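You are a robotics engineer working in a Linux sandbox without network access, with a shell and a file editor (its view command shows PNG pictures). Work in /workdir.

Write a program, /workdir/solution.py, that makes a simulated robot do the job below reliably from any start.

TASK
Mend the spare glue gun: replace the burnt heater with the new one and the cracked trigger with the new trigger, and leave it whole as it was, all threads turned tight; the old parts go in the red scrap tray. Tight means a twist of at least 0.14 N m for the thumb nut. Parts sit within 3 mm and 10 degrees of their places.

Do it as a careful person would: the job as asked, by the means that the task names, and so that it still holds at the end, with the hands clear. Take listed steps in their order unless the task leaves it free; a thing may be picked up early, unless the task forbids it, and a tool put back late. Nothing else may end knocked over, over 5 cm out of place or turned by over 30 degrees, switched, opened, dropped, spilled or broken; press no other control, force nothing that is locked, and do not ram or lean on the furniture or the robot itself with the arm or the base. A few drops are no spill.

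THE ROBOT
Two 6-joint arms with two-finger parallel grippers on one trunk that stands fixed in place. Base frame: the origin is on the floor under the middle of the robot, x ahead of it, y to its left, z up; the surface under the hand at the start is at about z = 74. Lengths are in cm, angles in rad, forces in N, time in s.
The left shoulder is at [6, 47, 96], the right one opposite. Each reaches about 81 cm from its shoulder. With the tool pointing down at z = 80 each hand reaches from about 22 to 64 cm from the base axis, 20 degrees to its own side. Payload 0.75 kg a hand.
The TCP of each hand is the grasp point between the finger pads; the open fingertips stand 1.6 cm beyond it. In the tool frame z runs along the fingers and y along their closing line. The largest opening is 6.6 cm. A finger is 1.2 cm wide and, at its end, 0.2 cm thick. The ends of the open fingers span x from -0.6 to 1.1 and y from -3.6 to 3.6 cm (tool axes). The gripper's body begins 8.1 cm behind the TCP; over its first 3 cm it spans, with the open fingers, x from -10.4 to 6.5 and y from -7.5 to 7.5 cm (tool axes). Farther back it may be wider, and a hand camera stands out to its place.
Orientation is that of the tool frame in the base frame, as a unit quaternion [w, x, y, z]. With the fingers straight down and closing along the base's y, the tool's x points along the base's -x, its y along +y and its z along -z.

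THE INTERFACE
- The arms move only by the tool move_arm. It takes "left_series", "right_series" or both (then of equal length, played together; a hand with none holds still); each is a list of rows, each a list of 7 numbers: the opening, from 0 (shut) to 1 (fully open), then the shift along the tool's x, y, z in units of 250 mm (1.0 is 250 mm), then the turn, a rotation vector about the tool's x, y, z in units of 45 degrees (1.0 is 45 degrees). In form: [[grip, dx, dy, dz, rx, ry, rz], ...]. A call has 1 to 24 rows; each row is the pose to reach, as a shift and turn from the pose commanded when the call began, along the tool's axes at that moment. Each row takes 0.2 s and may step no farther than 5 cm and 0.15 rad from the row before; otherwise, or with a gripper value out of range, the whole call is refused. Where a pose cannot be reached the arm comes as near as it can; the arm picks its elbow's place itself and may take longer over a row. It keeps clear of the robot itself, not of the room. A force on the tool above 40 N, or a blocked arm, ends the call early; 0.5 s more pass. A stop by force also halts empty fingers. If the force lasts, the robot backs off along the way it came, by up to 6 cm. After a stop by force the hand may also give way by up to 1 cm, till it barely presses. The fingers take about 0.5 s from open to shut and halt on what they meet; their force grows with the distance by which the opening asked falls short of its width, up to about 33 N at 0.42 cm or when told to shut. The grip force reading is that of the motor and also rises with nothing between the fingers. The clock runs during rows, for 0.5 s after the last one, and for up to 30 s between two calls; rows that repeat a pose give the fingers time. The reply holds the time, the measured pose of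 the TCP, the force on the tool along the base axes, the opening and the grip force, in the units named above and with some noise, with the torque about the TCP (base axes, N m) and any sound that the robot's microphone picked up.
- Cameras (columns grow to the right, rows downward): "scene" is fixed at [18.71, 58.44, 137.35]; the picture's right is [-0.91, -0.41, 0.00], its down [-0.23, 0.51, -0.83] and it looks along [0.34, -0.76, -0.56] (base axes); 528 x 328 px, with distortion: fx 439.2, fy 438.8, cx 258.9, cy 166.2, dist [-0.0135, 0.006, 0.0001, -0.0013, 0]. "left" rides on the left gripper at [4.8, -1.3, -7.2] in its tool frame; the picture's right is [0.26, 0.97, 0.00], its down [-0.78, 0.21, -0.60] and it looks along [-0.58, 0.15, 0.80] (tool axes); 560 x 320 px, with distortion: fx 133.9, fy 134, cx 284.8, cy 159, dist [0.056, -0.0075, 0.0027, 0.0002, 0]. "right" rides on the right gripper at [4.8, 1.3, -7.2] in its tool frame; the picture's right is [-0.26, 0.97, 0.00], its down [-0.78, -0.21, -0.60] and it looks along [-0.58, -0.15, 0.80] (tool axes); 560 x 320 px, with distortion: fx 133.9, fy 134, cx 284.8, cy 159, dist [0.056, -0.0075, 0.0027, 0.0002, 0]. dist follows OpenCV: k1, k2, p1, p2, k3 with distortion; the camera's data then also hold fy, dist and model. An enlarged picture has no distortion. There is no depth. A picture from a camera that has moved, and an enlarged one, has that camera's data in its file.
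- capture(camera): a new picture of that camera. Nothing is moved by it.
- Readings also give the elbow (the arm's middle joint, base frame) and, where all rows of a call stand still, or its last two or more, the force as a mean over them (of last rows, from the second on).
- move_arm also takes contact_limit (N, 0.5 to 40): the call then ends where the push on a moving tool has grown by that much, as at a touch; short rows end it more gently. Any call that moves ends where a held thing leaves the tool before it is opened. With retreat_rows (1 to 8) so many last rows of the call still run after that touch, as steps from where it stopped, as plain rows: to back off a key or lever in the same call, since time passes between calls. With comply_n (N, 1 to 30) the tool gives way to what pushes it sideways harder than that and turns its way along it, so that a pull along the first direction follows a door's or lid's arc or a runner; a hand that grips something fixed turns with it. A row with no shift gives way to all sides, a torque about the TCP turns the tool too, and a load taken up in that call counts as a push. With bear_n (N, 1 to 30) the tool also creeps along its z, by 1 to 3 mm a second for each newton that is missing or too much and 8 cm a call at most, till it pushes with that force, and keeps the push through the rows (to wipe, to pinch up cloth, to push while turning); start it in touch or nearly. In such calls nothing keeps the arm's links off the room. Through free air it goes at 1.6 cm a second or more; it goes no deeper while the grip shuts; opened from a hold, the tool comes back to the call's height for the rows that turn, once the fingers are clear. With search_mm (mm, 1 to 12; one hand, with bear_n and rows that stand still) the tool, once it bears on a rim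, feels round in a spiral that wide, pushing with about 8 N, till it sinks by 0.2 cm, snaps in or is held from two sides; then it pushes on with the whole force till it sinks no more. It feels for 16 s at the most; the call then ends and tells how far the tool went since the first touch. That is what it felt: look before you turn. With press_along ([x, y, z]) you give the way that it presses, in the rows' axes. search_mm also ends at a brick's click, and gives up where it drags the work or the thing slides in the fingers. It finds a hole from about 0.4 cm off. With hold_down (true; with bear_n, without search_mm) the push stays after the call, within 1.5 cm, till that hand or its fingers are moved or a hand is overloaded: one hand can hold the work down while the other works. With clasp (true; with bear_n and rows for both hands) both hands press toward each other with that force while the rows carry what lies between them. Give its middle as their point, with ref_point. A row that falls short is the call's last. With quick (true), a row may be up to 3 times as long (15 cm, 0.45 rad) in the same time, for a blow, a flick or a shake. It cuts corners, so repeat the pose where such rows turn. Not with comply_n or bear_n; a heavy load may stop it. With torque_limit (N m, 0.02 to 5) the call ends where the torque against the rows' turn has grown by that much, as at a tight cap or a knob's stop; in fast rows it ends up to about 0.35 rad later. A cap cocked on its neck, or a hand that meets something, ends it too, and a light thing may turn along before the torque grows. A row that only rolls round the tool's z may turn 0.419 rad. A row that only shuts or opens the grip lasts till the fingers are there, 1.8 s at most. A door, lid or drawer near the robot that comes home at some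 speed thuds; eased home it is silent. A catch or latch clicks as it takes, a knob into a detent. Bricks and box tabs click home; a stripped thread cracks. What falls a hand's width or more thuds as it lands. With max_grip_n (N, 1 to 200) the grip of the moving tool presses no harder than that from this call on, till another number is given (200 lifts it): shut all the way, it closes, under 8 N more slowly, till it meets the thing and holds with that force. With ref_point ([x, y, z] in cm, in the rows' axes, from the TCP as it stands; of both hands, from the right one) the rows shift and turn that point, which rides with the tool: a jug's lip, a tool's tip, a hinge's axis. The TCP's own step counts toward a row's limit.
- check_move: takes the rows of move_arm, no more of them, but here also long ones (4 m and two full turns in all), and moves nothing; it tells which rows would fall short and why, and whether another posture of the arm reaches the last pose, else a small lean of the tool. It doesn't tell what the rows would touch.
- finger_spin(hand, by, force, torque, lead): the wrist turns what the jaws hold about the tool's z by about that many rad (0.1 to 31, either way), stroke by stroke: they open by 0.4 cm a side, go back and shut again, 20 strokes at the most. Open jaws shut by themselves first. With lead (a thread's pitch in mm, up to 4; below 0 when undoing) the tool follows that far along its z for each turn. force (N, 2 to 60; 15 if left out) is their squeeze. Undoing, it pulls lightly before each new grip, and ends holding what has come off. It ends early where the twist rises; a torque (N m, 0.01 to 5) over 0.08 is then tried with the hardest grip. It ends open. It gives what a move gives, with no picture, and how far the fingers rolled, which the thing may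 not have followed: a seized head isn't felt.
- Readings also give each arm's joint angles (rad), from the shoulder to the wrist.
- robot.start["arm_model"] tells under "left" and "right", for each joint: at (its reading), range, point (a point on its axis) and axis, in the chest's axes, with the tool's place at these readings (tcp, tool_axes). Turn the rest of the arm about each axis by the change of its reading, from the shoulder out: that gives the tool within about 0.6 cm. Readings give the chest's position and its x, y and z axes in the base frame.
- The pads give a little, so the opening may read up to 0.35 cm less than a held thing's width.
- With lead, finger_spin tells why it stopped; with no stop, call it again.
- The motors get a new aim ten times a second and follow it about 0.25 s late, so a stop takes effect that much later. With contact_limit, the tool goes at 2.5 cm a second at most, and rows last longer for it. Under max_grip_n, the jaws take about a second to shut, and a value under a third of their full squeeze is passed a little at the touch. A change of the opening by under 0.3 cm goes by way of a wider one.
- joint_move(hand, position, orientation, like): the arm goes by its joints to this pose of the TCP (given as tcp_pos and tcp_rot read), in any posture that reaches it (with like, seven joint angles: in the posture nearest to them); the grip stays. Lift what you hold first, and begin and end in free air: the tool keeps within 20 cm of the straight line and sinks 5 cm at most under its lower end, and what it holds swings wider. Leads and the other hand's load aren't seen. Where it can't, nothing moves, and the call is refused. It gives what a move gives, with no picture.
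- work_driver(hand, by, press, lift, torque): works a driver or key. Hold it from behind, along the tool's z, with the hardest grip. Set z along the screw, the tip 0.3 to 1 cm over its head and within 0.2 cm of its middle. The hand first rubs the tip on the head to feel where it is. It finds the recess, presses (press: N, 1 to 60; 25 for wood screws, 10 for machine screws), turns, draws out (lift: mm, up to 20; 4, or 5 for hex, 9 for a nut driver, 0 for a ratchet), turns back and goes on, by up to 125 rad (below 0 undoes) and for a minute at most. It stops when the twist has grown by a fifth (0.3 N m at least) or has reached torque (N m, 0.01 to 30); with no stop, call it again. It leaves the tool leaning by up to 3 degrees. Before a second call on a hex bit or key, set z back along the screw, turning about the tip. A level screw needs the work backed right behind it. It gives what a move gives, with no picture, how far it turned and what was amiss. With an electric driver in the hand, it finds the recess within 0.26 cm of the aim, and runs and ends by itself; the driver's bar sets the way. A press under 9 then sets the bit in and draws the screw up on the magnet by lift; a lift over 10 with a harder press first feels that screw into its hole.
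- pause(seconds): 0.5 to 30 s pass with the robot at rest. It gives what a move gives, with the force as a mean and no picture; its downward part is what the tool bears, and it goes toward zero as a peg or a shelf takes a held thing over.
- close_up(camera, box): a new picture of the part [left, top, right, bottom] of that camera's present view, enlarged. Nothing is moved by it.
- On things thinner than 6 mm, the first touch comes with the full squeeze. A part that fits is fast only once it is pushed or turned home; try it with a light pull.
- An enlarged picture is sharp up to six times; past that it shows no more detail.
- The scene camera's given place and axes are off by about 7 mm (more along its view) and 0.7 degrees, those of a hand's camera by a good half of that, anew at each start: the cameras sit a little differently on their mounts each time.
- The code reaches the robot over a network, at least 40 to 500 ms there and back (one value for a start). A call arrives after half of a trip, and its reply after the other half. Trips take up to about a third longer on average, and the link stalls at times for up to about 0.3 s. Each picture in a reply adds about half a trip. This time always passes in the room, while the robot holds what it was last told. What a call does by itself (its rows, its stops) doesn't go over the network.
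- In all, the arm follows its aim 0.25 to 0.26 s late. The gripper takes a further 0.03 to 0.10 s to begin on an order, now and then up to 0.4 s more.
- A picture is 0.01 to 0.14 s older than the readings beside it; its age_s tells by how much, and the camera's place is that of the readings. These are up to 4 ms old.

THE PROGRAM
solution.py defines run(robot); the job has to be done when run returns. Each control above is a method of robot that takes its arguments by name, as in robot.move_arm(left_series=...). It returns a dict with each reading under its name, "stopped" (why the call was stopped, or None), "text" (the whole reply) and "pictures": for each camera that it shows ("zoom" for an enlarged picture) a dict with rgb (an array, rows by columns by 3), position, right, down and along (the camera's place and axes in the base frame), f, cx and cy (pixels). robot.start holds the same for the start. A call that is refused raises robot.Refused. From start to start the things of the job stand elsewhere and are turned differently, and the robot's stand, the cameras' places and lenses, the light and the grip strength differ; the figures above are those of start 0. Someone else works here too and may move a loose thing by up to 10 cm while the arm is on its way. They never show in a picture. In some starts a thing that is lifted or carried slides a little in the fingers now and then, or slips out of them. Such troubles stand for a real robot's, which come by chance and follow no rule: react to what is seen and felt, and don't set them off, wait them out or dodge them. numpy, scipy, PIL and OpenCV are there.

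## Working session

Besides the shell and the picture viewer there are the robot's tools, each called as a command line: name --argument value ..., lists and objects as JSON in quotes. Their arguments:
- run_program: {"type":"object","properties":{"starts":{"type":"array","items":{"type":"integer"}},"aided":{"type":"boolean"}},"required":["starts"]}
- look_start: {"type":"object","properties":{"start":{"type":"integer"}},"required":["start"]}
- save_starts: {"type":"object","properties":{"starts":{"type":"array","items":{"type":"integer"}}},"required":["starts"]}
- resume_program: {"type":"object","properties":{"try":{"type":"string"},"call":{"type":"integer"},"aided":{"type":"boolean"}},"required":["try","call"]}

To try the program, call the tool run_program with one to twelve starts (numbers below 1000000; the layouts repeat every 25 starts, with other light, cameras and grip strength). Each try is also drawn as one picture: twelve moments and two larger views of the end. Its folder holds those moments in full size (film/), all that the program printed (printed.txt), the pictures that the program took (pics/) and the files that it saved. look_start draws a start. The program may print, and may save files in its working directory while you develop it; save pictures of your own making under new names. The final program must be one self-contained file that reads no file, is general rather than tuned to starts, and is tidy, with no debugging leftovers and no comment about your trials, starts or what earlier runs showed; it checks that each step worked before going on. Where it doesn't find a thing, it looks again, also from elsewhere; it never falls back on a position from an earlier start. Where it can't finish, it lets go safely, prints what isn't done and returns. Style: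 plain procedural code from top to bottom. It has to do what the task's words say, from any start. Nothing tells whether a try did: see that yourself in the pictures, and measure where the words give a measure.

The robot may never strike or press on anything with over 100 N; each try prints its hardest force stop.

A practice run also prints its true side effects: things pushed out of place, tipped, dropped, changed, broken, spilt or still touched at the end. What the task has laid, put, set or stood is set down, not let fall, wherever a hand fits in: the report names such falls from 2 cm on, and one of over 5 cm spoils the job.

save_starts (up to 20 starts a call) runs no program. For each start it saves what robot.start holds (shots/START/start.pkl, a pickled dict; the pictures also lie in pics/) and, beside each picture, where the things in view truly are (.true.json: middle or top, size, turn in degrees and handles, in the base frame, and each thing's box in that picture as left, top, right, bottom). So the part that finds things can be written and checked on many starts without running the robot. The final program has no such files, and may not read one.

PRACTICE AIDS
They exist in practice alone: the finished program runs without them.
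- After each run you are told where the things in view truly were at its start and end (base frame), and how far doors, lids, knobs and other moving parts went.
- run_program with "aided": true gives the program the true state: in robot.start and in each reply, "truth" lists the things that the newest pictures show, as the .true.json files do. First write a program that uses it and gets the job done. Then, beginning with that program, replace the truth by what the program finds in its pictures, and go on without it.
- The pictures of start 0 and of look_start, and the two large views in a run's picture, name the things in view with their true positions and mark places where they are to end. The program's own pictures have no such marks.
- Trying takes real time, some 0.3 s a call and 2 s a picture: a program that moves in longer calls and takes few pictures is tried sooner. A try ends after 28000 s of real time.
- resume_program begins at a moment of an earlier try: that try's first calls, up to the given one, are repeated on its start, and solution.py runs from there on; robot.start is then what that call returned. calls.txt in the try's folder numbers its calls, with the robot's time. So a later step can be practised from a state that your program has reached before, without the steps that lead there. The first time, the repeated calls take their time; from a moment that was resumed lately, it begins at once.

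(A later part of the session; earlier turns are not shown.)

```bash
cd /workdir && cat src/c_shapes.py src/d_arm.py tools/dev.py solution.py
```

```text
# ---------------------------------------------------------------- the things' shapes (cm)

TIP = 1.6
FINGER = loft(level([(-2.5, 0.55), (1.59, 0.55), (1.64, 2.51), (-2.5, 2.51)], -4.0), level(rect(-0.495, 0.495, 0, 0.18), TIP), skip=(0,))
FINGER_BULK = join(loft(level([(-2.6, 0.48), (1.68, 0.48), (1.73, 2.6), (-2.6, 2.6)], -4.0), level(rect(-0.55, 0.55, -0.05, 0.24), TIP + 0.05)),
                   moved(lathe([(0.85, 0.5), (0.85, 2.6)], 2.1, 4.75, n=12), pose(R=rot([-np.pi / 2, 0, 0]))))
OUTLINE = np.array([[-7.97, 4.07], [-5.98, 2.86], [-1.93, 2.85], [-0.956, 1.15], [2.08, 1.13], [3.623, -6.47], [4.44, -7.171], [7.406, -6.781], [7.951, -5.863], [6.094, 2.8], [6.832, 2.828], [7.25, 3.553], [7.243, 6.276], [6.42, 7.06], [-5.95, 7.05], [-7.96, 5.85]])
STUDS = np.array([[.75, 6.15], [5.45, -4.45]])
COVER = join(prism(OUTLINE, 1.45, 2.9, skip=(0,)), mark(rect(-5.801, -0.928, 4.042, 5.903), 2.91))
SHELL = prism(OUTLINE, 0, 1.45, skip=(1,))
NUT = join(lathe([(1.0, 0), (1.0, 1.15)], n=32, skip=(0,)), mark(ring(0.25), 1.15))


# ---------------------------------------------------------------- arms

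JOINTS = [0, 1, 3, 4, 5, 6]
FULL_OPENING = 6.64
DOWN = np.diag([-1.0, 1.0, -1.0])
# Friction: by how much each joint's aim must lead it (rad) to turn it down and up its range.
LEAD = np.array([[-0.002, -0.030, -0.003, -0.002, -0.003, -0.003], [0.002, -0.003, 0.001, 0.002, 0.002, 0.003]])


class Trouble(Exception):
    """A step that could not be done."""


def square(axes):
    u, _, v = np.linalg.svd(np.array(axes, float).T)
    return u @ v


def new_hand(robot, name):
    """All that is known of one hand. Its poses are in its own readings, which the pictures correct."""
    model, chest = robot.start["arm_model"][name], pose(robot.start["chest position"], square(robot.start["chest axes"]))
    hand = {"robot": robot, "name": name, "side": 1 if name == "left" else -1, "lead": LEAD.copy(), "grip": 1.0,
            "zero": np.array(model["at"])[JOINTS], "range": np.array(model["range"])[JOINTS],
            "axes": unit(np.array(model["axis"])[JOINTS]) @ chest[:3, :3].T, "points": apply(chest, np.array(model["point"])[JOINTS]),
            "home": chest @ pose(model["tcp"], square(model["tool_axes"])), "way": np.ones(6, int)}
    note(hand, robot.start)
    hand["aim"] = hand["at"]
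    hand["lens"] = robot.start["pictures"][name]
    hand["mount"] = hand["given mount"] = inv(hand["at"]) @ camera_pose(hand["lens"])
    return hand


def camera_pose(pic):
    return pose(pic["position"], square([pic["right"], pic["down"], pic["along"]]))


def note(hand, reply):
    name = hand["name"]
    w, x, y, z = reply[name + "_tcp_rot"]
    hand["at"] = pose(reply[name + "_tcp_pos"], Rotation.from_quat([x, y, z, w]).as_matrix())
    hand["joints"] = np.array(reply[name + "_joint angles"])[JOINTS]
    hand["opening"] = reply[name + "_opening"]
    hand["force"] = np.array(reply.get(name + "_mean force", reply[name + "_contact_force"]))
    return reply


def forward(hand, q):
    """The tool's pose at these joint angles, and its rates of change with them."""
    M, lines = np.eye(4), []
    for axis, point, R in zip(hand["axes"], hand["points"], rot(hand["axes"] * (q - hand["zero"])[:, None])):
        lines.append((M[:3, :3] @ axis, M[:3, :3] @ point + M[:3, 3]))
        M = M @ about(point, R)
    M = M @ hand["home"]
    axes, points = np.array(lines).transpose(1, 0, 2)
    return M, np.c_[np.cross(axes, M[:3, 3] - points), axes].T


def inverse(hand, target, q):
    """The joint angles near q that reach a pose, or None."""
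    for _ in range(25):
        M, J = forward(hand, q)
        miss = np.r_[target[:3, 3] - M[:3, 3], rotvec(target[:3, :3] @ M[:3, :3].T)]
        if np.abs(miss).max() < 1e-4:
            return q
        step = np.linalg.lstsq(J, miss, rcond=None)[0]
        q = q + step * min(1.0, 0.6 / np.abs(step).max())
        q[2] = max(q[2], 0.25)
    return None


def posture(hand, target):
    """The usual joint angles (elbow up, forearm unrolled) for a pose, or None where it is out of reach."""
    shoulder, elbow, wrist = hand["points"][[1, 2, 4]]
    reach = apply(target @ inv(hand["home"]), wrist) - shoulder
    if norm(reach) > norm(elbow - shoulder) + norm(wrist - elbow) - 0.3:
        return None
    swing = np.arctan2(reach[1], reach[0]) - np.arctan2(*(wrist - shoulder)[1::-1])
    q = np.array([hand["zero"][0] + swing * hand["axes"][0, 2], 0.5, 1.2, 0, 1.3, 0])
    M, J = forward(hand, q)
    q[5] = np.arctan2(M[:3, 1] @ target[:3, 0], M[:3, 0] @ target[:3, 0]) * np.sign(J[3:, 5] @ M[:3, 2])
    q = inverse(hand, target, q)
    if q is not None:
        q[5] = np.radians(wrap(np.degrees(q[5])))
    return q


def margin(hand, target):
    """How far (rad) the joints are from the ends of their useful ranges at a pose; below 0 if out of reach."""
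    q = posture(hand, target)
    if q is None:
        return -1.0
    low, high = hand["range"].T
    return min((high - q).min() - 0.05, (q - low).min() - 0.05, (q[2] - 0.45) / 2, (q[4] - 0.3) / 2, 1.3 - abs(q[3]))


def between(A, B, share):
    return pose(A[:3, 3] + share * (B[:3, 3] - A[:3, 3]), A[:3, :3] @ rot(share * rotvec(inv(A) @ B)))


def play(hand, aims, **options):
    """Sends a list of aims, one a row. Returns the last reply."""
    steps, last = [], hand["aim"]
    for aim in aims:
        D = inv(last) @ aim
        only_rolls = norm(D[:3, 3]) + norm(D[:2, 2]) < 1e-6
        count = int(max(norm(D[:3, 3]) / 4.8, norm(rotvec(D)) / (0.41 if only_rolls else 0.145))) + 1
        steps += [between(last, aim, (k + 1) / count) for k in range(count)]
        last = aim
    for first in range(0, len(steps), 24):
        shifts = [inv(hand["aim"]) @ aim for aim in steps[first:first + 24]]
        rows = [[float(v) for v in (hand["grip"], *D[:3, 3] / 25, *rotvec(D) / (np.pi / 4))] for D in shifts]
        reply = note(hand, hand["robot"].move_arm(**{hand["name"] + "_series": rows}, **options))
        hand["aim"] = steps[first:first + 24][-1]
        if reply["stopped"]:
            hand["aim"] = hand["at"]
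            break
    return reply


def move(hand, target, step=3.0, **options):
    """Moves the tool in a straight line to a pose, each joint's aim leading it by its friction."""
    start = hand["at"]
    D = inv(start) @ target
    count = int(max(norm(D[:3, 3]) / step, norm(rotvec(D)) / 0.13)) + 1
    path = [inverse(hand, start, hand["joints"])]
    for k in range(count):
        path.append(None if path[-1] is None else inverse(hand, between(start, target, (k + 1) / count), path[-1]))
    if path[-1] is None:
        raise Trouble("a place is out of the %s hand's reach" % hand["name"])
    aims, lead, way = [], hand["lead"], hand["way"]
    for before, q in zip(path, path[1:]):
        way = np.where(np.abs(q - before) > 0.002 / count, q > before, way).astype(int)
        if not aims and way[1] != hand["way"][1]:
            aims.append(forward(hand, before + lead[way, range(6)])[0])
        aims.append(forward(hand, q + lead[way, range(6)])[0])
    reply = play(hand, aims + aims[-1:], **options)
    hand["way"] = way
    return reply


def reach_pose(hand, target, tolerance=0.08, tries=5, step=3.0):
    """Moves through free air until the readings show the pose, learning the joints' friction."""
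    for _ in range(tries):
        reply = move(hand, target, step)
        if reply["stopped"]:
            return False
        wanted, got = inverse(hand, target, hand["joints"]), inverse(hand, hand["at"], hand["joints"])
        if wanted is not None and got is not None:
            learn(hand, wanted - got)
        miss = target[:3, 3] - hand["at"][:3, 3]
        if norm(miss[:2]) < tolerance and abs(miss[2]) < 2.5 * tolerance and norm(rotvec(inv(target) @ hand["at"])) < 0.02 + tolerance / 20:
            break
    return True


def learn(hand, miss):
    change = np.clip(0.6 * miss, -0.012, 0.012)
    lead = hand["lead"]
    lead[hand["way"], range(6)] += change
    lead[1 - hand["way"], range(6)] += change * [0.8, 0.4, 0.8, 0.8, 0.8, 0.8]


def swing(hand, target):
    """Goes to a pose by the joints, through free air."""
    q = posture(hand, target)
    if q is None:
        raise Trouble("a place is out of the %s hand's reach" % hand["name"])
    way = (q > hand["joints"]).astype(int)
    aim = forward(hand, q + hand["lead"][way, range(6)])[0]
    x, y, z, w = Rotation.from_matrix(aim[:3, :3]).as_quat()
    reply = note(hand, hand["robot"].joint_move(hand=hand["name"], position=[float(v) for v in aim[:3, 3]],
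                                                orientation=[float(v) for v in (w, x, y, z)], like=[float(v) for v in np.insert(q, 2, 0)]))
    hand["aim"], hand["way"] = hand["at"] if reply["stopped"] else aim, way
    return reply


def set_opening(hand, width, **options):
    hand["grip"] = float(np.clip(width / FULL_OPENING, 0, 1))
    return play(hand, [hand["aim"]], **options)


def tool_down(yaw, lean=0.0, toward=0.0):
    """The tool's axes, pointing down with the camera on the side opposite to yaw, and leaning in a direction (degrees)."""
    a = np.radians(toward)
    return rot(np.radians(lean) * np.array([np.sin(a), -np.cos(a), 0])) @ rot([0, 0, np.radians(yaw)]) @ DOWN


def bearing(hand, point):
    d = np.asarray(point)[:2] - hand["points"][1, :2]
    return np.degrees(np.arctan2(d[1], d[0]))


# ---------------------------------------------------------------- hand cameras

def finger_triangles(opening):
    return np.vstack([moved(FINGER_BULK, pose((0, s * opening / 2, 0), np.diag([1, s, 1.0])))["tris"] for s in (1, -1)])


def placed(hand, pic):
    """Adds to a picture of a hand camera where the tool, the camera and the fingers are."""
    hand["at"] = camera_pose(pic) @ inv(hand["given mount"])
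    pic["tool"], pic["pose"] = hand["at"], hand["at"] @ hand["mount"]
    pic["fingers"] = apply(inv(hand["mount"]), finger_triangles(hand["opening"]))
    return pic


def wide_view(hand):
    return placed(hand, hand["robot"].capture(camera=hand["name"])["pictures"][hand["name"]])


def close_view(hand, points):
    """An enlarged picture that just holds these points."""
    height, width = hand["lens"]["rgb"].shape[:2]
    uv = pixels(hand["lens"], apply(inv(hand["at"] @ hand["mount"]), points))
    low, high = np.clip(uv.min(0), 0, (width, height)), np.clip(uv.max(0), 0, (width, height))
    half = np.array([width, height]) / 2 * np.clip(((high - low) / (width, height)).max(), 1 / 6, 0.7)
    middle = np.clip((low + high) / 2, half, (width, height) - half)
    box = [int(round(v)) for v in (*(middle - half), *(middle + half))]
    return placed(hand, hand["robot"].close_up(camera=hand["name"], box=box)["pictures"]["zoom"])


def around(point, radius):
    return np.asarray(point) + radius * np.vstack([np.eye(3), -np.eye(3)])


def calibrate(hand):
    """Finds where the camera truly sits, from the open fingers in its picture."""
    pair = join(*[moved(FINGER, pose((0, s * hand["opening"] / 2, 0), np.diag([1, s, 1.0]))) for s in (1, -1)])
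    pic = close_view(hand, apply(hand["at"], [(x, y, z) for x in (-1.5, 1.5) for y in (-4.6, 4.6) for z in (0, 2.4)]))
    pic["fingers"] = pic["fingers"][:0]
    tries = [fit([pic], pair, pic["tool"] @ pose((0, 0, z)), (0.6, 0.6, 0.6, 0.3, 0.3, 0.3), span=1.2, reach=16) for z in (-0.3, 0.4, 1.1)]
    tool, score = max(tries, key=lambda t: t[1])
    if score > 0.55:
        hand["mount"] = inv(tool) @ pic["pose"]
    return score > 0.55


"""development harness: loads the sources, counts calls, logs pictures"""
import sys,pickle,glob,json,time,os
sys.path.insert(0,'/workdir/tools')
exec(open('/workdir/tools/ba.py').read())
for _f in sorted(glob.glob('/workdir/src/[c-y]_*.py')): exec(compile(open(_f).read(),_f,'exec'))
PICS=[]
_placed=placed
def placed(hand,pic):
    pic=_placed(hand,pic); pic['hand']=hand['name']; pic['opening']=hand['opening']; PICS.append(pic); return pic
def dump(state=None):
    pickle.dump([{k:v for k,v in p.items() if k!='tones'} for p in PICS],open('pics.pkl','wb'))
    if state is not None: pickle.dump(strip(state),open('state.pkl','wb'))
def strip(s):
    if isinstance(s,dict): return {k:strip(v) for k,v in s.items() if k not in('robot','tones')}
    if isinstance(s,(list,tuple)): return type(s)(strip(v) for v in s)
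    return s
def brief(r):
    return ' | '.join(l for l in r['text'].split('\n') if not l.startswith(('left_','right_','chest')) and 'joints allow' not in l)
def ps(M): return f"{M[:3,3].round(2)} rv{np.degrees(rotvec(M)).round(1)}"
def lastrun(k=-1): return sorted(glob.glob('/workdir/runs/*'),key=lambda d:int(os.path.basename(d).split('_')[0]))[k]
def show(pic,items,scale=1,**kw):
    V=inv(pic['pose']); return draw(pic,[(s,V@M) for s,M in items],scale,[pic['fingers']],**kw)
class Proxy:
    def __init__(s,robot,base=0,loud=False): s._r=robot; s.n=base; s.start=robot.start; s.Refused=robot.Refused; s.loud=loud; s.clock=0; s.last=None
    def __getattr__(s,k):
        f=getattr(s._r,k)
        def g(**kw):
            s.n+=1
            r=f(**kw); s.clock=r.get('clock',s.clock); s.last=r
            if 'clock' in r:
                b=brief(r)
                if '|' in b or r['stopped']: print(f'   [{s.n}]',k,b,'STOP:' if r['stopped'] else '',r['stopped'] or '')
            return r
        return g
def ckpt(robot,name,state):
    pickle.dump(strip(state),open(f'ck_{name}.pkl','wb')); print(f'## checkpoint {name} at call {robot.n}, t={robot.clock}')
def restore(robot,run,name):
    st=pickle.load(open(glob.glob(f'/workdir/runs/{run}*/ck_{name}.pkl')[0],'rb'))
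    for h in st['H'].values(): h['robot']=robot
    return st
exec(open('/workdir/tools/dev.py').read())
def run(robot):
    robot=Proxy(robot)
    H={n:new_hand(robot,n) for n in('left','right')}
    L,R=H['left'],H['right']; D=[]
    GUN=join(COVER,SHELL,*[moved(NUT,pose((*s,2.92))) for s in STUDS])
    b=[t for t in robot.start['truth'] if t['name']=='glue gun body'][0]
    G0=flat(*b['centre'][:2],75.2,b['yaw'])
    for h,o in((L,R),(R,L)):
        swing(o,pose([25,25*o['side'],100],tool_down(0)))
        swing(h,pose([33,12*h['side'],90],tool_down(-45*h['side']))); print(calibrate(h),ps(h['mount']),ps(h['given mount']))
        G=G0; c=G0[:3,3]; az=bearing(h,c); rad=np.array([np.cos(np.radians(az)),np.sin(np.radians(az)),0]); tan=np.cross([0,0,1],rad)
        d=norm((c-h['points'][1])[:2])
        for k,(dr,dt,z,yaw,lean) in enumerate([(0,0,14,0,0),(0,0,14,70,0),(0,0,14,140,0),(0,0,14,70,0),(0,0,14,0,0),(0,0,14,-70,0),(0,0,14,-140,0),(0,0,9,0,0),(4,0,9,0,20),(4,0,9,50,20),(0,4,12,0,-10),(-3,-4,18,0,0),(0,0,14,0,0)]):
            p=c+rad*(min(0,57-d)+dr)+tan*dt+[0,0,z]
            tgt=pose(p,tool_down(az+yaw,lean,az))
            if margin(h,tgt)<0: print('skip',k); continue
            reach_pose(h,tgt,.3,1)
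            pic=close_view(h,apply(G,level(OUTLINE,2))); G,sc=fit([pic],GUN,G,(1,1,1,3,3,3),2.0,6); G,sc=fit([pic],GUN,G,(1,1,1,3,3,3),.4,1)
            print(k,ps(G),round(sc,2)); D.append((h['name'],pic['tool'],inv(pic['pose'])@G,h['joints'],h['way'].copy(),sc))
    pickle.dump((D,strip(H)),open('d.pkl','wb'))
```

```bash
cd /workdir && cat tools/ba.py tools/mont.py tools/m_cover.py tools/lay2.py; python3 tools/lay2.py
```

```text
"""development: bundle adjustment of shape parameters"""
import sys,pickle,glob,json
sys.path.insert(0,'/workdir/tools')
exec(open('/workdir/src/a_geom.py').read()); exec(open('/workdir/src/b_fit.py').read())
from mont import mont
def q2R(q): return Rotation.from_quat([q[1],q[2],q[3],q[0]]).as_matrix()
def camT(p):
    R=np.array([p['right'],p['down'],p['along']],float).T
    u,_,v=np.linalg.svd(R); return pose(p['position'],u@v)
def toolT(r,h): return pose(r[h+'_tcp_pos'],q2R(r[h+'_tcp_rot']))
def dT(x): return pose(x[:3],rot(x[3:6]))
def draw(pic,items,scale=2,blockers=(),gamma=.7,crop=None,spacing=4):
    im=(255*(pic['rgb'][:,:,::-1]/255.)**gamma).astype('u1')
    im=cv2.resize(im,None,fx=scale,fy=scale,interpolation=cv2.INTER_CUBIC)
    cols=[(255,0,255),(255,255,0),(0,255,255),(0,0,255),(255,128,0),(255,255,255)]
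    for k,(sh,M) in enumerate(items):
        bl=list(blockers)+[apply(m,s['tris']) for j,(s,m) in enumerate(items) if j!=k]
        if not len(sh['edges']): continue
        i,s=edge_samples(pic,sh,M,bl,spacing)
        uv=pixels(pic,apply(M,edge_points(sh,i,s)[0]))
        for u,v in (uv+.5)*scale-.5: cv2.circle(im,(int(round(u*16)),int(round(v*16))),12,cols[k%6],-1,cv2.LINE_AA,4)
    if crop: im=im[int(crop[1]*scale):int(crop[3]*scale),int(crop[0]*scale):int(crop[2]*scale)]
    return im
def adjust(build,par,free,views,poses,schedule=((14,5),(8,3),(5,1.5),(3,1),(3,.8)),prior=None,psig=.15,verbose=True,spacing=5):
    """build(par)->dict of shapes; views: list of (pic,[(shape name, fn(poses)->M, [pose keys])]); poses: dict key->4x4 (right perturbed)
    prior: dict key->(M0,sigmas)"""
    idx=[(k,j) for k in free for j in range(np.size(par[k]))]
    par={k:np.array(v,float) for k,v in par.items()}; par0={k:v.copy() for k,v in par.items()}
    keys=list(poses); n=len(idx)+6*len(keys); prior=prior or {}
    for reach,width in schedule:
        S=build(par); obs=[]
        dS=[]
        for k,j in idx:
            q={a:b.copy() for a,b in par.items()}; q[k].reshape(-1)[j]+=1e-4; dS.append(build(q))
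        for pic,items in views:
            Ms=[fn(poses) for _,fn,_ in items]
            for a,(name,fn,pk) in enumerate(items):
                sh=S[name] if isinstance(name,str) else name
                if not len(sh['edges']) or pk is None: continue
                bl=[apply(Ms[b],(S[it[0]] if isinstance(it[0],str) else it[0])['tris']) for b,it in enumerate(items) if b!=a]
                i,s=edge_samples(pic,sh,Ms[a],bl,spacing)
                if len(i)<3: continue
                P,al=edge_points(sh,i,s); uv,nr=edge_normals(pic,Ms[a],P,al)
                pl,w=edge_peaks(pic,uv,nr,reach)
                J=np.zeros((len(i),n))
                if isinstance(name,str):
                  for c,d in enumerate(dS):
                    Pd=edge_points(d[name],i,s)[0]
                    if np.any(Pd!=P): J[:,c]=((pixels(pic,apply(Ms[a],Pd))-uv)*nr).sum(1)/1e-4
                for key in pk:
                    for j in range(6):
                        q=dict(poses); q[key]=poses[key]@dT(np.eye(6)[j]*1e-5)
                        J[:,len(idx)+6*keys.index(key)+j]=((pixels(pic,apply(fn(q),P))-uv)*nr).sum(1)/1e-5
                obs.append((J,pl,w))
        J=np.vstack([o[0] for o in obs]); pl=np.vstack([o[1] for o in obs]); w=np.vstack([o[2] for o in obs])
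        x=np.zeros(n); H0=np.zeros(n); x0=np.zeros(n)
        for c,(k,j) in enumerate(idx): H0[c]=1/psig**2; x0[c]=par0[k].reshape(-1)[j]-par[k].reshape(-1)[j]
        for c,key in enumerate(keys):
            sl=slice(len(idx)+6*c,len(idx)+6*c+6)
            if key in prior:
                M0,sg=prior[key]; D=inv(poses[key])@M0; x0[sl]=np.r_[D[:3,3],rotvec(D)]; H0[sl]=1/np.array(sg)**2
            else: H0[sl]=[1,1,1,100,100,100]
        for it in range(8):
            m,v=nearest_peak(pl,w,J@x,width*(1.6 if it<3 else 1))
            W=v/width**2/2; H=J.T@(J*W[:,None])+np.diag(H0)
            x+=np.linalg.solve(H,J.T@(W*m)+H0*(x0-x))
        for c,(k,j) in enumerate(idx): par[k].reshape(-1)[j]+=x[c]
        for c,key in enumerate(keys): poses[key]=poses[key]@dT(x[len(idx)+6*c:][:6])
        if verbose: print('reach',reach,'n',len(m),'vote %.2f'%v.mean(),'rms %.2f'%np.sqrt((v*m*m).sum()/v.sum()))
    sd=np.sqrt(np.diag(inv(H))); sds={}
    for c,(k,j) in enumerate(idx): sds.setdefault(k,[]).append(sd[c])
    if verbose:
        for k in free: print(f"  {k}={np.round(par[k],3).tolist()}, #sd {np.max(sds[k]):.3f}")
    return par,poses
def ortho(p,M,z,x0,x1,y0,y1,ppc=50,grid=True,gamma=.75):
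    """M: frame in camera axes"""
    xs=x0+(np.arange(int((x1-x0)*ppc))+.5)/ppc; ys=y1-(np.arange(int((y1-y0)*ppc))+.5)/ppc
    X,Y=np.meshgrid(xs,ys); uv=pixels(p,apply(M,np.stack([X,Y,X*0+z],-1)))
    im=cv2.remap(np.ascontiguousarray(p['rgb'][:,:,::-1]),uv[...,0].astype('f4'),uv[...,1].astype('f4'),cv2.INTER_CUBIC)
    im=(255*(im/255.)**gamma).astype('u1')
    if grid:
        for x in range(int(np.ceil(x0)),int(np.floor(x1))+1):
            u=int((x-x0)*ppc); cv2.putText(im,str(x),(u-4,10),0,.35,(255,255,0),1)
            for y in range(int(np.ceil(y0)),int(np.floor(y1))+1): cv2.drawMarker(im,(u,int((y1-y)*ppc)),(255,255,0),0,5,1)
        for y in range(int(np.ceil(y0)),int(np.floor(y1))+1): cv2.putText(im,str(y),(0,int((y1-y)*ppc)+3),0,.35,(255,255,0),1)
    return im
def back(p,M,uv,axis,val):
    """pixel onto the plane axis=val of frame M (in camera axes)"""
    C=inv(M); d=C[:3,:3]@[(uv[0]-p['cx'])/p['f'],(uv[1]-p['cy'])/p['f'],1]
    return C[:3,3]+d*(val-C[axis,3])/d[axis]
def tri(obs):
    A=np.zeros((3,3));b=np.zeros(3)
    for p,M,uv in obs:
        C=inv(M); d=unit(C[:3,:3]@[(uv[0]-p['cx'])/p['f'],(uv[1]-p['cy'])/p['f'],1]); Q=np.eye(3)-np.outer(d,d); A+=Q;b+=Q@C[:3,3]
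    return np.linalg.solve(A,b)
np.set_printoptions(suppress=True,precision=3,linewidth=170)
import cv2,glob,numpy as np,sys
def mont(ims,cols,out,size=None):
    ims=[cv2.imread(x) if isinstance(x,str) else x for x in ims]
    size=size or (ims[0].shape[1],ims[0].shape[0])
    ims=[cv2.resize(x,size,interpolation=cv2.INTER_AREA if x.shape[1]>size[0] else cv2.INTER_CUBIC) for x in ims]
    while len(ims)%cols: ims.append(ims[0]*0)
    cv2.imwrite(out,np.vstack([np.hstack(ims[i:i+cols]) for i in range(0,len(ims),cols)]))
if __name__=='__main__':
    mont(sys.argv[2:],int(sys.argv[1]),'/workdir/view/a.png')
exec(open('/workdir/tools/ba.py').read())
L=pickle.load(open('/workdir/runs/005_start0/log.pkl','rb'))
L4=pickle.load(open('/workdir/runs/004_start0/log.pkl','rb'))
r=None
for h,z,c in L4:
    if 'zoom' in z['pictures']:
        if z['pictures']['zoom']['f']<300 and r['right_opening']>6: L.append((h,r,z['pictures']['zoom']))
    else: r=z
def finger():
    f=loft(level([[-2.5,.55],[1.59,.55],[1.64,2.51],[-2.5,2.51]],-4.0),level(rect(-.495,.495,0,.18),1.6),skip=(0,))
    return f
F=bulk(finger()); Fm=moved(F,np.diag([1,-1,1,1.]))
def build(q):
    o=q['out']; zt=q['zt']
    c=join(prism(o,1.45,zt,skip=(0,)),prism(o,0,1.45,skip=(1,)),mark(rect(*q['label']),zt+.01))
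    R,zn,ch,rh=q['nut']
    nuts=join(*[join(lathe([(R,zt),(R,zn)],x,y,n=32,skip=(0,)),mark(ring(rh,x,y),zn)) for x,y in q['studs']])
    gx,gy,ga=q['grid']
    g=join(*[mark(rect(gx+5*i,gx+5*i+5,gy+5*j,gy+5*j+5),0) for i in range(-2,2) for j in range(-2,2) if (i+j)%2==0])
    return dict(cover=c,nuts=nuts)
out=np.array([(-8,3.55),(-6.2,2.45),(-2.1,2.4),(-1.1,.7),(1.75,.65),(3.25,-6.7),(4.05,-7.5),(7.0,-7.1),(7.5,-6.3),(5.8,2.2),(6.45,2.3),(6.95,3.1),(6.95,5.6),(6.1,6.4),(-6.1,6.5),(-8,5.4)])+[.25,.45]
par=dict(out=out,zt=2.9,label=[-5.85+.25,-1.1+.25,3.6+.45,5.4+.45],nut=[1,4.1,.05,.25],studs=[[.75,6.15],[5.45,-4.45]],grid=[0,0,0])
G=flat(43.25,-.75,75.2,-90)
poses={};views=[];prior={}
S=build(par)
for k,(h,r,p) in enumerate(L):
    M=inv(camT(p))@G
    tool=inv(camT(p))@toolT(r,h)@pose((0,.3,.4) if h=='left' else (.25,-.15,.75))
    bl=[(F,lambda P,m=tool@pose((0,3.31,0)):m,None),(Fm,lambda P,m=tool@pose((0,-3.31,0)):m,None)]
    # coarse: shift search
    sh=join(S['cover'],S['nuts']); best=(-1,None)
    i,s=edge_samples(p,sh,M,[apply(fn(0),f['tris']) for f,fn,_ in bl],8); P,al=edge_points(sh,i,s)
    for yaw in (-4,-2,0,2,4):
      for dx in np.arange(-1.8,1.81,.2):
        for dy in np.arange(-1.8,1.81,.2):
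            m=M@flat(dx,dy,0,yaw); uv,nr=edge_normals(p,m,P,al)
            sc=np.minimum(norm(sample(tones(p),(uv+3*nr)[None])-sample(tones(p),(uv-3*nr)[None]),axis=2),.15).mean()
            if sc>best[0]: best=(sc,m)
    poses[k]=best[1]; prior[k]=(best[1].copy(),[2,2,2,.1,.1,.1])
    views.append((p,[('cover',lambda P,k=k:P[k],[k]),('nuts',lambda P,k=k:P[k],[k])]+bl))
par,poses=adjust(build,par,[],views,poses,prior=prior,schedule=((10,4),(6,2)))
par,poses=adjust(build,par,['out','label','nut'],views,poses,prior=prior,schedule=((8,3),(5,1.5),(3,1),(3,.8),(3,.8)))
pickle.dump((par,poses,L),open('/workdir/view/cover.pkl','wb'))
S=build(par)
mont([draw(p,[(S[n] if isinstance(n,str) else n,fn(poses)) for n,fn,_ in it],1) for p,it in [views[k] for k in (0,7,12,18,23,24,25,26,27)]],3,'/workdir/view/a.png')
for k,(h,r,p) in enumerate(L):
    Ct=G@inv(poses[k]); C=camT(p)
    print(k,h,'cam err',Ct[:3,3]-C[:3,3],np.degrees(rotvec(Ct@inv(C))).round(1),r[h+'_joint angles'])
import json,pickle,numpy as np,cv2
def truth(s):
    T={}
    for c in ['scene','right','left']:
        for t in json.load(open(f'shots/{s}/pics/000_{c}.true.json'))['things']:
            if 'centre' in t: T[t['name']]=t
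    return T
if __name__=='__main__':
  for s in range(25):
    T=truth(s)
    f=lambda n:(f"{T[n]['centre'][0]:.1f},{T[n]['centre'][1]:.1f},{T[n]['centre'][2]:.1f}/{T[n]['yaw']:.0f}" if n in T else '-')
    st=pickle.load(open(f'shots/{s}/start.pkl','rb'))
    print(s,'body',f('glue gun body'),'H',f('new heater'),'T',f('new trigger'),'tray',f('red scrap tray'),'leaf',f('glue gun leaflet'),'cam',st['pictures']['scene']['position'].round(0), set(T)-{'glue gun body','new heater','new trigger','red scrap tray','glue gun leaflet','thumb nut','glue gun cover','burnt heater','cracked trigger','beige project board'} or '')
0 body 43.2,-0.8,77.1/-90 H 50.4,-33.0,76.2/-21 T 32.3,-2.1,76.2/169 tray 43.3,-18.9,76.4/-105 leaf 70.0,6.9,87.3/-85 cam [ 19.  58. 137.] 
1 body 43.2,-0.8,77.1/-90 H 52.1,-20.8,76.2/36 T 54.4,-2.9,76.2/-179 tray 36.5,-22.9,76.4/-26 leaf - cam [ 20.  -1. 170.] 
2 body 43.3,-0.7,77.1/-90 H 52.5,-28.1,76.2/6 T 49.5,-35.3,76.2/-57 tray 36.0,-18.8,76.4/-23 leaf 71.2,-6.6,87.3/-89 cam [ 23.   1. 169.] 
3 body 43.3,-0.7,77.1/-90 H 31.4,-11.2,76.2/89 T 53.2,-18.2,76.2/135 tray 33.5,-28.5,76.4/-90 leaf 71.9,3.8,87.3/-82 cam [  7. -25. 168.] 
4 body 43.2,-5.8,77.1/-90 H 47.4,-28.4,76.2/-101 T 48.1,-39.6,76.2/5 tray 36.3,-29.5,76.4/-101 leaf 72.5,-7.0,87.3/-98 cam [ 31.  63. 111.] 
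5 body 48.2,-5.8,77.1/-90 H 60.0,-25.2,76.2/92 T 48.9,-19.0,76.2/-29 tray 36.4,-24.0,76.4/-94 leaf - cam [ 30.  -5. 168.] 
6 body 43.3,-5.7,77.1/-90 H 46.5,-30.7,76.2/-175 T 46.5,-19.9,76.2/-72 tray 33.5,-33.5,76.4/-90 leaf 73.0,-9.1,87.3/-99 cam [ 37.  45. 146.] 
7 body 43.2,-0.8,77.1/-90 H 51.9,-22.7,76.2/51 T 36.7,-14.9,76.2/-34 tray 33.5,-28.5,76.4/-90 leaf 70.9,4.5,87.3/-82 cam [ 17.  63. 121.] 
8 body 43.2,-0.8,77.1/-90 H 37.1,-14.4,76.2/45 T 58.3,-28.0,75.5/-91 tray 33.5,-28.5,76.4/-90 leaf 72.4,0.6,87.3/-89 cam [ 21.  -8. 172.] 
9 body 38.2,8.8,77.1/-45 H 52.5,3.2,76.2/115 T 45.4,-4.2,76.2/-157 tray 61.6,-9.8,76.4/-76 leaf 64.6,21.1,87.3/-43 cam [ 18.  -6. 167.] 
10 body 43.2,-0.8,77.1/-90 H 52.4,-20.0,76.2/34 T 31.5,-13.7,76.2/-100 tray 33.5,-28.5,76.4/-90 leaf 72.3,-0.8,87.3/-91 cam [  9.  -3. 168.] 
11 body 33.2,-5.8,77.1/-90 H 43.4,-11.5,76.2/80 T 48.1,-36.4,75.0/6 tray 33.2,-29.4,76.4/166 leaf 59.8,4.8,87.3/-91 cam [  1.  -4. 172.] 
12 body 43.2,-0.8,77.1/-90 H 46.3,-21.3,76.2/-109 T 57.9,-29.2,75.6/-172 tray 32.8,-24.1,76.4/-100 leaf 72.1,0.2,87.3/-81 cam [ 22.  -5. 168.] 
13 body 43.2,-0.8,77.1/-90 H 32.5,-11.4,76.2/-83 T 54.3,5.6,76.2/-175 tray 33.5,-28.5,76.4/-90 leaf 71.9,-2.9,87.3/-88 cam [ 23. -28. 172.] 
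14 body 38.2,-0.8,77.1/-90 H 45.8,-34.3,76.2/179 T 49.6,-27.8,76.2/-171 tray 34.1,-19.6,76.4/-75 leaf 66.1,-5.8,87.3/-99 cam [ 16. -14. 171.] 
15 body 43.3,-0.7,77.1/-90 H 50.0,-15.6,76.2/-105 T 30.6,-17.2,76.2/108 tray 33.5,-28.5,76.4/-90 leaf - cam [  9. -15. 163.] 
16 body 43.2,-0.8,77.1/-90 H 53.8,-21.0,76.2/-64 T 50.2,-31.7,76.2/-96 tray 33.5,-28.5,76.4/-90 leaf 70.9,1.4,87.3/-83 cam [ 16.  -3. 168.] 
17 body 43.2,-5.8,77.1/-90 H 42.8,-17.3,76.2/1 T 50.7,-26.9,76.2/-115 tray 33.5,-33.5,76.4/-90 leaf - cam [ 19.  83. 146.] 
18 body 43.2,-0.8,77.1/-90 H 53.3,-33.3,76.2/-170 T 46.7,-27.4,76.2/85 tray 33.5,-28.5,76.4/-90 leaf 70.5,7.0,87.3/-84 cam [-21.  48. 105.] 
19 body 43.2,-0.8,77.1/-90 H 44.3,-30.9,76.2/107 T 48.0,-14.0,76.2/176 tray 33.5,-28.5,76.4/-90 leaf 72.6,-6.4,87.3/-89 cam [ 22.   4. 168.] 
20 body 43.2,-0.8,77.1/-90 H 59.4,-29.0,75.4/138 T 48.2,-13.7,76.2/-55 tray 33.5,-28.5,76.4/-90 leaf - cam [  7.  -4. 169.] 
21 body 43.2,-0.8,77.1/-90 H 29.6,-7.4,76.2/-115 T 42.8,-15.6,76.2/11 tray 33.5,-28.5,76.4/-90 leaf 72.8,-5.6,87.3/-85 cam [-15.  38. 134.] 
22 body 43.2,-0.8,77.1/-90 H 33.2,-12.3,76.2/178 T 49.5,-28.1,76.2/82 tray 33.5,-28.5,76.4/-90 leaf 71.6,-5.6,87.3/-85 cam [-21.  42. 107.] 
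23 body 43.2,-0.8,77.1/-90 H 51.0,-30.6,76.2/81 T 41.9,-13.8,76.2/85 tray 33.5,-28.5,76.4/-90 leaf 70.3,-3.8,87.3/-88 cam [ 22.  -1. 169.] 
24 body 43.3,-0.7,77.1/-90 H 52.9,-20.2,76.2/-100 T 31.3,-10.5,76.2/-67 tray 33.5,-28.5,76.4/-90 leaf 68.8,-10.8,87.3/-91 cam [ 17.  -6. 165.] 
```

```bash
cd /workdir && ls start0/pics runs/011_start0 runs/010_start0 && cat shots/0/pics/000_scene.true.json | head -80; cat runs/010_start0/printed.txt | tail -40
```

```text
runs/010_start0:
calls.txt
ck_e0.pkl
ck_e1.pkl
ck_e10.pkl
ck_e2.pkl
ck_e3.pkl
ck_e4.pkl
ck_e5.pkl
ck_e6.pkl
ck_e7.pkl
ck_e8.pkl
ck_e9.pkl
ck_s0.pkl
ck_s1.pkl
ck_s10.pkl
ck_s2.pkl
ck_s3.pkl
ck_s4.pkl
ck_s5.pkl
ck_s6.pkl
ck_s7.pkl
ck_s8.pkl
ck_s9.pkl
film
film.png
pics
pics.pkl
printed.txt
solution.py

runs/011_start0:
calls.txt
d.pkl
film
film.png
pics
printed.txt
solution.py

start0/pics:
000_left.json
000_left.png
000_right.json
000_right.png
000_scene.json
000_scene.png
{"time_s": 0.0, "things": [{"name": "new heater", "centre": [50.4, -33.0, 76.2], "size": [9.4, 2.0, 2.0], "yaw": -21.0, "tilt": 0, "foot_top_z": [75.2, 77.2]}, {"name": "new trigger", "centre": [32.3, -2.1, 76.2], "size": [3.4, 6.2, 2.0], "yaw": 169.0, "tilt": 0, "foot_top_z": [75.2, 77.2], "box": [315, 238, 345, 262]}, {"name": "glue gun cover", "centre": [43.2, -0.7, 77.3], "size": [15.9, 14.3, 1.6], "yaw": -90.0, "tilt": 0, "foot_top_z": [76.5, 78.1], "box": [230, 204, 320, 260]}, {"name": "thumb nut", "centre": [49.4, -1.5, 78.7], "size": [2.0, 2.0, 1.2], "yaw": -90.0, "tilt": 0, "foot_top_z": [78.1, 79.3], "box": [243, 214, 254, 224]}, {"name": "thumb nut", "centre": [38.8, -6.2, 78.7], "size": [2.0, 2.0, 1.2], "yaw": -90.0, "tilt": 0, "foot_top_z": [78.1, 79.3], "box": [301, 214, 311, 223]}, {"name": "burnt heater", "centre": [48.2, 4.4, 76.5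], "size": [9.4, 2.0, 2.0], "yaw": -90.0, "tilt": 0, "foot_top_z": [75.5, 77.5], "box": [230, 256, 238, 266]}, {"name": "cracked trigger", "centre": [43.2, -1.6, 76.4], "size": [3.4, 6.2, 2.0], "yaw": -90.0, "tilt": 3, "foot_top_z": [75.3, 77.6], "box": [268, 233, 290, 249]}, {"name": "red scrap tray", "top": [43.3, -18.9, 75.6], "size": [12.0, 11.4], "yaw": 75.0}, {"name": "beige project board", "centre": [40.5, 0.0, 75.0], "size": [74.0, 32.0, 2.1], "yaw": -90.0, "tilt": 0, "foot_top_z": [74.0, 76.1], "box": [133, 144, 389, 335]}, {"name": "glue gun body", "centre": [43.2, -0.8, 77.1], "size": [15.9, 14.3, 3.8], "yaw": -90.0, "tilt": 0, "foot_top_z": [75.2, 79.0], "box": [231, 226, 319, 265]}, {"name": "red scrap tray", "centre": [43.3, -18.9, 76.4], "size": [13.0, 12.5, 2.5], "yaw": -105.0, "tilt": 0, "foot_top_z": [75.2, 77.7], "box": [268, 164, 343, 215]}, {"name": "glue gun leaflet", "centre": [70.0, 6.9, 87.3], "size": [42.0, 19.3, 26.5], "yaw": -85.0, "tilt": 0, "foot_top_z": [74.0, 100.5], "box": [-1, 77, 224, 331]}]}## checkpoint s3 at call 36, t=55.1
   open 1.88 1.88 18.0 [0.1, -0.02, 0.0] [-1.1  0.5 -0.8] -2.581 [-0.288 -0.105  3.696]
## checkpoint e3 at call 39, t=60.8
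   real 22.57144546508789
4 gun [43.38 -1.23 75.31] rv[ -0.    1.9 -91.7] 0.89 nut [ 5.454 -4.462  3.193] 0.81 tool [-0.045  0.116  3.549]
## checkpoint s4 at call 43, t=67.4
   open 1.88 1.79 19.2 [-0.07, 0.13, -0.03] [ 0.6  3.5 10.1] -2.594 [-0.205 -0.258  3.565]
## checkpoint e4 at call 46, t=73.2
   real 22.84133768081665
5 gun [43.29 -1.32 75.31] rv[  0.1   1.9 -92.1] 0.89 nut [ 5.453 -4.458  3.254] 0.85 tool [-0.095  0.216  3.47 ]
## checkpoint s5 at call 52, t=81.8
   open 1.87 1.87 19.2 [0.03, -0.04, -0.02] [-2.   0.   6.9] -2.594 [-0.349 -0.123  3.531]
## checkpoint e5 at call 55, t=87.2
   real 21.325270414352417
6 gun [43.45 -1.23 75.31] rv[  0.    1.8 -92.2] 0.9 nut [ 5.451 -4.456  3.327] 0.81 tool [ 0.157 -0.008  3.442]
## checkpoint s6 at call 60, t=94.5
   open 1.9 1.8 19.1 [0.11, 0.02, -0.04] [ 1.6  3.1 -2. ] -2.587 [-0.17  -0.248  3.871]
## checkpoint e6 at call 63, t=100.2
   real 20.649574756622314
7 gun [43.36 -1.28 75.32] rv[ -0.    1.9 -91.5] 0.9 nut [ 5.45  -4.464  3.399] 0.81 tool [-0.097  0.019  3.669]
## checkpoint s7 at call 67, t=106.6
   open 1.91 1.91 19.2 [0.01, 0.04, -0.04] [-3.4 -1.5  2.3] -2.581 [-0.4   -0.184  3.653]
## checkpoint e7 at call 70, t=112.4
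   real 17.969773530960083
8 gun [43.44 -1.24 75.33] rv[  0.1   1.8 -92.1] 0.89 nut [ 5.454 -4.436  3.369] 0.81 tool [0.086 0.145 3.751]
## checkpoint s8 at call 76, t=120.7
   [78] move_arm clock: 126.5 | stopped in row 18 (right hand): the held thing left the tool; the commanded pose is now the measured one STOP: stopped in row 18 (right hand): the held thing left the tool; the commanded pose is now the measured one
   open 1.77 0.0 25.5 [0.06, -0.07, 0.04] [-0.5 -1.8  0.1] -2.555 [-0.868 -1.941  4.061]
## checkpoint e8 at call 79, t=126.5
   real 24.79872703552246
9 gun [43.2  -1.42 75.3 ] rv[  0.    1.9 -91.5] 0.89 nut [ 5.454 -4.458  3.413] 0.85 tool [-0.023  0.241  3.353]
## checkpoint s9 at call 87, t=138.3
   open 1.9 1.79 19.0 [-0.02, -0.04, -0.04] [-1.5 -0.1  6.3] -2.585 [-0.26  -0.32   3.295]
## checkpoint e9 at call 90, t=143.8
   real 27.70413851737976
10 gun [43.26 -1.4  75.33] rv[  0.1   1.8 -92. ] 0.91 nut [ 5.459 -4.428  3.383] 0.8 tool [0.084 0.114 3.788]
## checkpoint s10 at call 95, t=151.4
   open 1.9 1.81 19.2 [0.1, -0.1, 0.04] [0.9 3.6 0.3] -2.602 [-0.115 -0.307  3.953]
## checkpoint e10 at call 98, t=157.1
   real 20.614756107330322
```

View /workdir/start0/pics/000_scene.png

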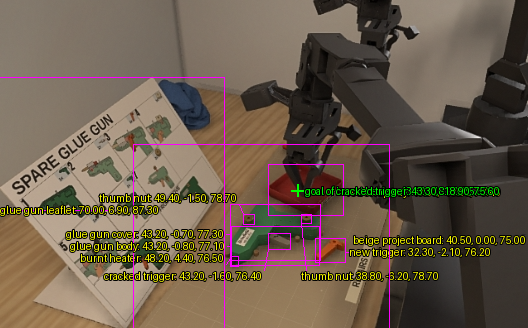

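```bash
cd /workdir && cat runs/010_start0/solution.py; echo; head -30 runs/010_start0/printed.txt; cat runs/010_start0/calls.txt | head -30; python3 - <<'E'
import pickle
st=pickle.load(open('shots/0/start.pkl','rb'))
print(st['arm_model']['right'])
print(st.keys())
E
```

```text
exec(open('/workdir/tools/dev.py').read())
def run(robot):
    robot=Proxy(robot)
    H={n:new_hand(robot,n) for n in('left','right')}
    L,R=H['left'],H['right']
    try:
        swing(L,pose([30,25,92],tool_down(-45))); print(calibrate(L),ps(L['mount']))
        G=flat(43.25,-.75,75.2,-90)
        GUN=join(COVER,SHELL)
        reach_pose(R,pose([42,-5,90],tool_down(50)),.3); print(calibrate(R),ps(R['mount']))
        p=close_view(R,apply(G,level(OUTLINE,2))); G,sc=fit([p],GUN,G,(1,1,1,3,3,3),1.5,5); print(ps(G),sc)
        zn=2.9; y0=140-150
        tgt=G@pose((*STUDS[1],zn+2.5+TIP),tool_down(y0)); reach_pose(R,tgt,.15)
        p=close_view(R,apply(G,level(OUTLINE,2))); G,sc=fit([p],GUN,G,(1,1,1,3,3,3),.4,1); print(ps(G),sc)
        set_opening(R,3.2)
        for i in range(11):
            t=time.time()
            tgt=G@pose((*STUDS[1],zn+.3+TIP),tool_down(y0))
            reach_pose(R,tgt,.1,step=.7)
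            p=close_view(R,around(apply(G,(*STUDS[1],zn)),4.5)); G,sc=fit([p],GUN,G,(.3,.3,.3,.5,.5,.5),.3,0,others=[(NUT,G@pose((*STUDS[1],zn)))])
            N,sn=fit([p],NUT,G@pose((*STUDS[1],zn)),(.02,.02,.3,.1,.1,.1),reach=14)
            N=inv(G)@N; zn=N[2,3]
            print(i,'gun',ps(G),round(sc,2),'nut',N[:3,3],round(sn,2),'tool',(inv(G)@R['at'])[:3,3]-[*STUDS[1],TIP])
            ckpt(robot,f's{i}',dict(H=H,G=G,zn=zn))
            r=set_opening(R,0,max_grip_n=20); o=R['opening']
            r=play(R,[R['aim']@flat(yaw=-k*50) for k in range(1,7)]); print('   open',o,R['opening'],r['right_gripper_force'],r['right_moment'],R['force'],R['joints'][5],(inv(G)@R['at'])[:3,3]-[*STUDS[1],TIP])
            p=close_view(R,around(apply(G,(*STUDS[1],zn)),4.5))
            ckpt(robot,f'e{i}',dict(H=H,G=G,zn=zn))
            set_opening(R,3.2)
            r=play(R,[R['aim']@flat(yaw=k*50) for k in range(1,7)]); print('   real',time.time()-t)
    finally: dump()

True [ 4.8  -1.64 -7.57] rv[-31.2 -23.7  72.6]
True [ 4.55  1.41 -7.95] rv[-25.8 -33.4 101. ]
[43.25 -0.4  75.34] rv[  0.1   1.3 -91.6] 0.9141789514553703
[43.3  -1.18 75.38] rv[  0.4   1.6 -91.9] 0.8724075889134725
0 gun [43.36 -1.25 75.32] rv[  0.2   1.8 -92.1] 0.88 nut [ 5.454 -4.453  2.92 ] 0.84 tool [-0.271  0.081  3.433]
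## checkpoint s0 at call 15, t=18.9
   open 1.88 1.85 18.4 [0.06, 0.14, -0.05] [ 2.4  2.7 -0.2] -2.587 [-0.273 -0.039  3.51 ]
## checkpoint e0 at call 18, t=24.6
   real 26.999982833862305
1 gun [43.42 -1.25 75.31] rv[  0.    1.9 -91.8] 0.89 nut [ 5.455 -4.462  2.99 ] 0.85 tool [-0.09   0.004  3.262]
## checkpoint s1 at call 22, t=30.9
   open 1.87 1.9 18.9 [-0.04, -0.02, -0.03] [-1.2 -1.4  6.2] -2.583 [-0.286 -0.287  3.297]
## checkpoint e1 at call 25, t=36.5
   real 27.817150592803955
2 gun [43.45 -1.23 75.34] rv[  0.1   1.9 -92.1] 0.89 nut [ 5.453 -4.459  3.061] 0.81 tool [0.043 0.202 3.185]
## checkpoint s2 at call 29, t=42.7
   open 1.78 1.78 19.4 [0.1, -0.05, -0.02] [-2.1 -1.9  4.1] -2.597 [-0.225 -0.235  3.269]
## checkpoint e2 at call 32, t=48.7
   real 28.665522813796997
3 gun [43.4  -1.24 75.32] rv[ -0.1   1.9 -91.8] 0.87 nut [ 5.453 -4.465  3.128] 0.84 tool [-0.13   0.132  3.347]
## checkpoint s3 at call 36, t=55.1
   open 1.88 1.88 18.0 [0.1, -0.02, 0.0] [-1.1  0.5 -0.8] -2.581 [-0.288 -0.105  3.696]
## checkpoint e3 at call 39, t=60.8
   real 22.57144546508789
4 gun [43.38 -1.23 75.31] rv[ -0.    1.9 -91.7] 0.89 nut [ 5.454 -4.462  3.193] 0.81 tool [-0.045  0.116  3.549]
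## checkpoint s4 at call 43, t=67.4
   open 1.88 1.79 19.2 [-0.07, 0.13, -0.03] [ 0.6  3.5 10.1] -2.594 [-0.205 -0.258  3.565]
## checkpoint e4 at call 46, t=73.2
   real 22.84133768081665
5 gun [43.29 -1.32 75.31] rv[  0.1   1.9 -92.1] 0.89 nut [ 5.453 -4.458  3.254] 0.85 tool [-0.095  0.216  3.47 ]
1 1.9 s joint_move
2 2.0 s close_up
3 4.7 s move_arm
4 4.7 s close_up
5 5.1 s close_up
6 10.8 s move_arm
7 12.0 s move_arm
8 12.0 s close_up
9 13.1 s move_arm
10 14.8 s move_arm
11 15.8 s move_arm
12 17.0 s move_arm
13 17.9 s move_arm
14 18.9 s move_arm
15 18.9 s close_up
16 20.4 s move_arm
17 24.6 s move_arm
18 24.6 s close_up
19 25.6 s move_arm
20 29.8 s move_arm
21 30.9 s move_arm
22 31.0 s close_up
23 32.2 s move_arm
24 36.5 s move_arm
25 36.6 s close_up
26 37.5 s move_arm
27 41.7 s move_arm
28 42.7 s move_arm
29 42.9 s close_up
30 44.6 s move_arm
{'at': [0.87685, 0.11502, 0.0, 1.38998, -0.00035, 1.65161, 0.87284], 'range': [[-3.05433, 3.05433], [-1.81514, 1.22173], [0.0, 0.0], [0.03491, 3.10669], [-3.05433, 3.05433], [-1.8326, 2.19911], [-3.05433, 3.05433]], 'point': [[6.0, -47.0, -4.8], [6.0, -47.0, 0.0], [6.0, -47.0, 0.0], [11.99, -39.81, 29.12], [24.75, -24.47, 30.43], [31.13, -16.8, 31.09], [31.04, -16.92, 20.62]], 'axis': [[0.0, 0.0, 1.0], [-0.7687, 0.6396, 0.0], [0.0, 0.0, 0.0], [-0.7687, 0.6396, 0.0], [0.6383, 0.767, 0.0658], [-0.7687, 0.6397, -0.0004], [-0.0093, -0.0118, -0.9999]], 'slides': [False, False, False, False, False, False, False], 'tcp': [30.95, -17.03, 11.12], 'tool_axes': [[-1.0, -0.0031, 0.0086], [-0.0032, 0.9999, -0.0118], [-0.0085, -0.0118, -0.9999]]}
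dict_keys(['stopped', 'text', 'clock', 'left_tcp_pos', 'left_tcp_rot', 'left_contact_force', 'left_moment', 'left_opening', 'left_gripper_force', 'left_joint angles', 'left_elbow', 'right_tcp_pos', 'right_tcp_rot', 'right_contact_force', 'right_moment', 'right_opening', 'right_gripper_force', 'right_joint angles', 'right_elbow', 'chest position', 'chest axes', 'pictures', 'arm_model'])
```

```bash
cd /workdir && cat runs/011_start1/printed.txt; ls pics view
```

```text
True [ 5.18 -1.22 -7.27] rv[-31.1 -24.   72.2] [ 4.86 -1.33 -7.23] rv[-31.2 -24.   72.5]
0 [44.01 -0.23 74.87] rv[  3.7   1.  -91.2] 0.82
1 [44.1   0.19 74.8 ] rv[  3.9   0.6 -91.3] 0.9
2 [43.76  0.43 74.86] rv[  4.    0.2 -91.4] 0.85
3 [44.12  0.22 74.82] rv[  4.    0.6 -91.3] 0.89
4 [44.03 -0.19 74.9 ] rv[  3.9   1.  -91.2] 0.82
5 [43.62 -0.19 74.87] rv[  4.    1.  -91.2] 0.86
6 [43.47  0.13 74.79] rv[  4.6  -0.2 -91. ] 0.81
7 [43.87 -0.48 74.87] rv[  3.8   1.1 -91.5] 0.8
8 [43.74 -0.53 74.94] rv[  3.7   1.1 -91.9] 0.8
9 [43.83 -0.26 74.83] rv[  3.8   0.9 -92. ] 0.87
skip 10
11 [44.28 -0.08 75.  ] rv[  4.    0.7 -91.1] 0.83
12 [44.02 -0.17 74.9 ] rv[  3.9   1.  -91.2] 0.83
True [ 4.21  1.17 -6.93] rv[-25.5 -33.2 100.6] [ 4.77  1.21 -7.2 ] rv[-25.7 -33.5 100.8]
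0 [42.79  0.88 75.47] rv[  2.8   2.5 -88.8] 0.93
1 [42.51  0.81 75.53] rv[  2.6   1.9 -88.7] 0.87
2 [42.48  0.5  75.54] rv[  3.    2.  -88.7] 0.82
3 [42.5   0.83 75.48] rv[  2.7   1.9 -88.8] 0.86
4 [42.8   0.92 75.45] rv[  2.8   2.4 -88.7] 0.94
5 [42.98  0.7  75.55] rv[  3.1   3.1 -88.6] 0.86
6 [42.76  0.41 75.59] rv[  3.3   2.8 -88.5] 0.84
7 [42.83  0.63 75.45] rv[  2.7   2.8 -89.1] 0.93
8 [43.09  0.29 75.65] rv[  3.1   1.8 -89.5] 0.85
9 [42.83  0.22 75.7 ] rv[  2.4   1.8 -89.6] 0.86
skip 10
11 [42.75  1.13 75.84] rv[  3.3   2.8 -88.8] 0.87
12 [42.75  0.92 75.48] rv[  2.8   2.5 -88.8] 0.93
pics:

view:
a.png
cover.pkl
scenes.png
```

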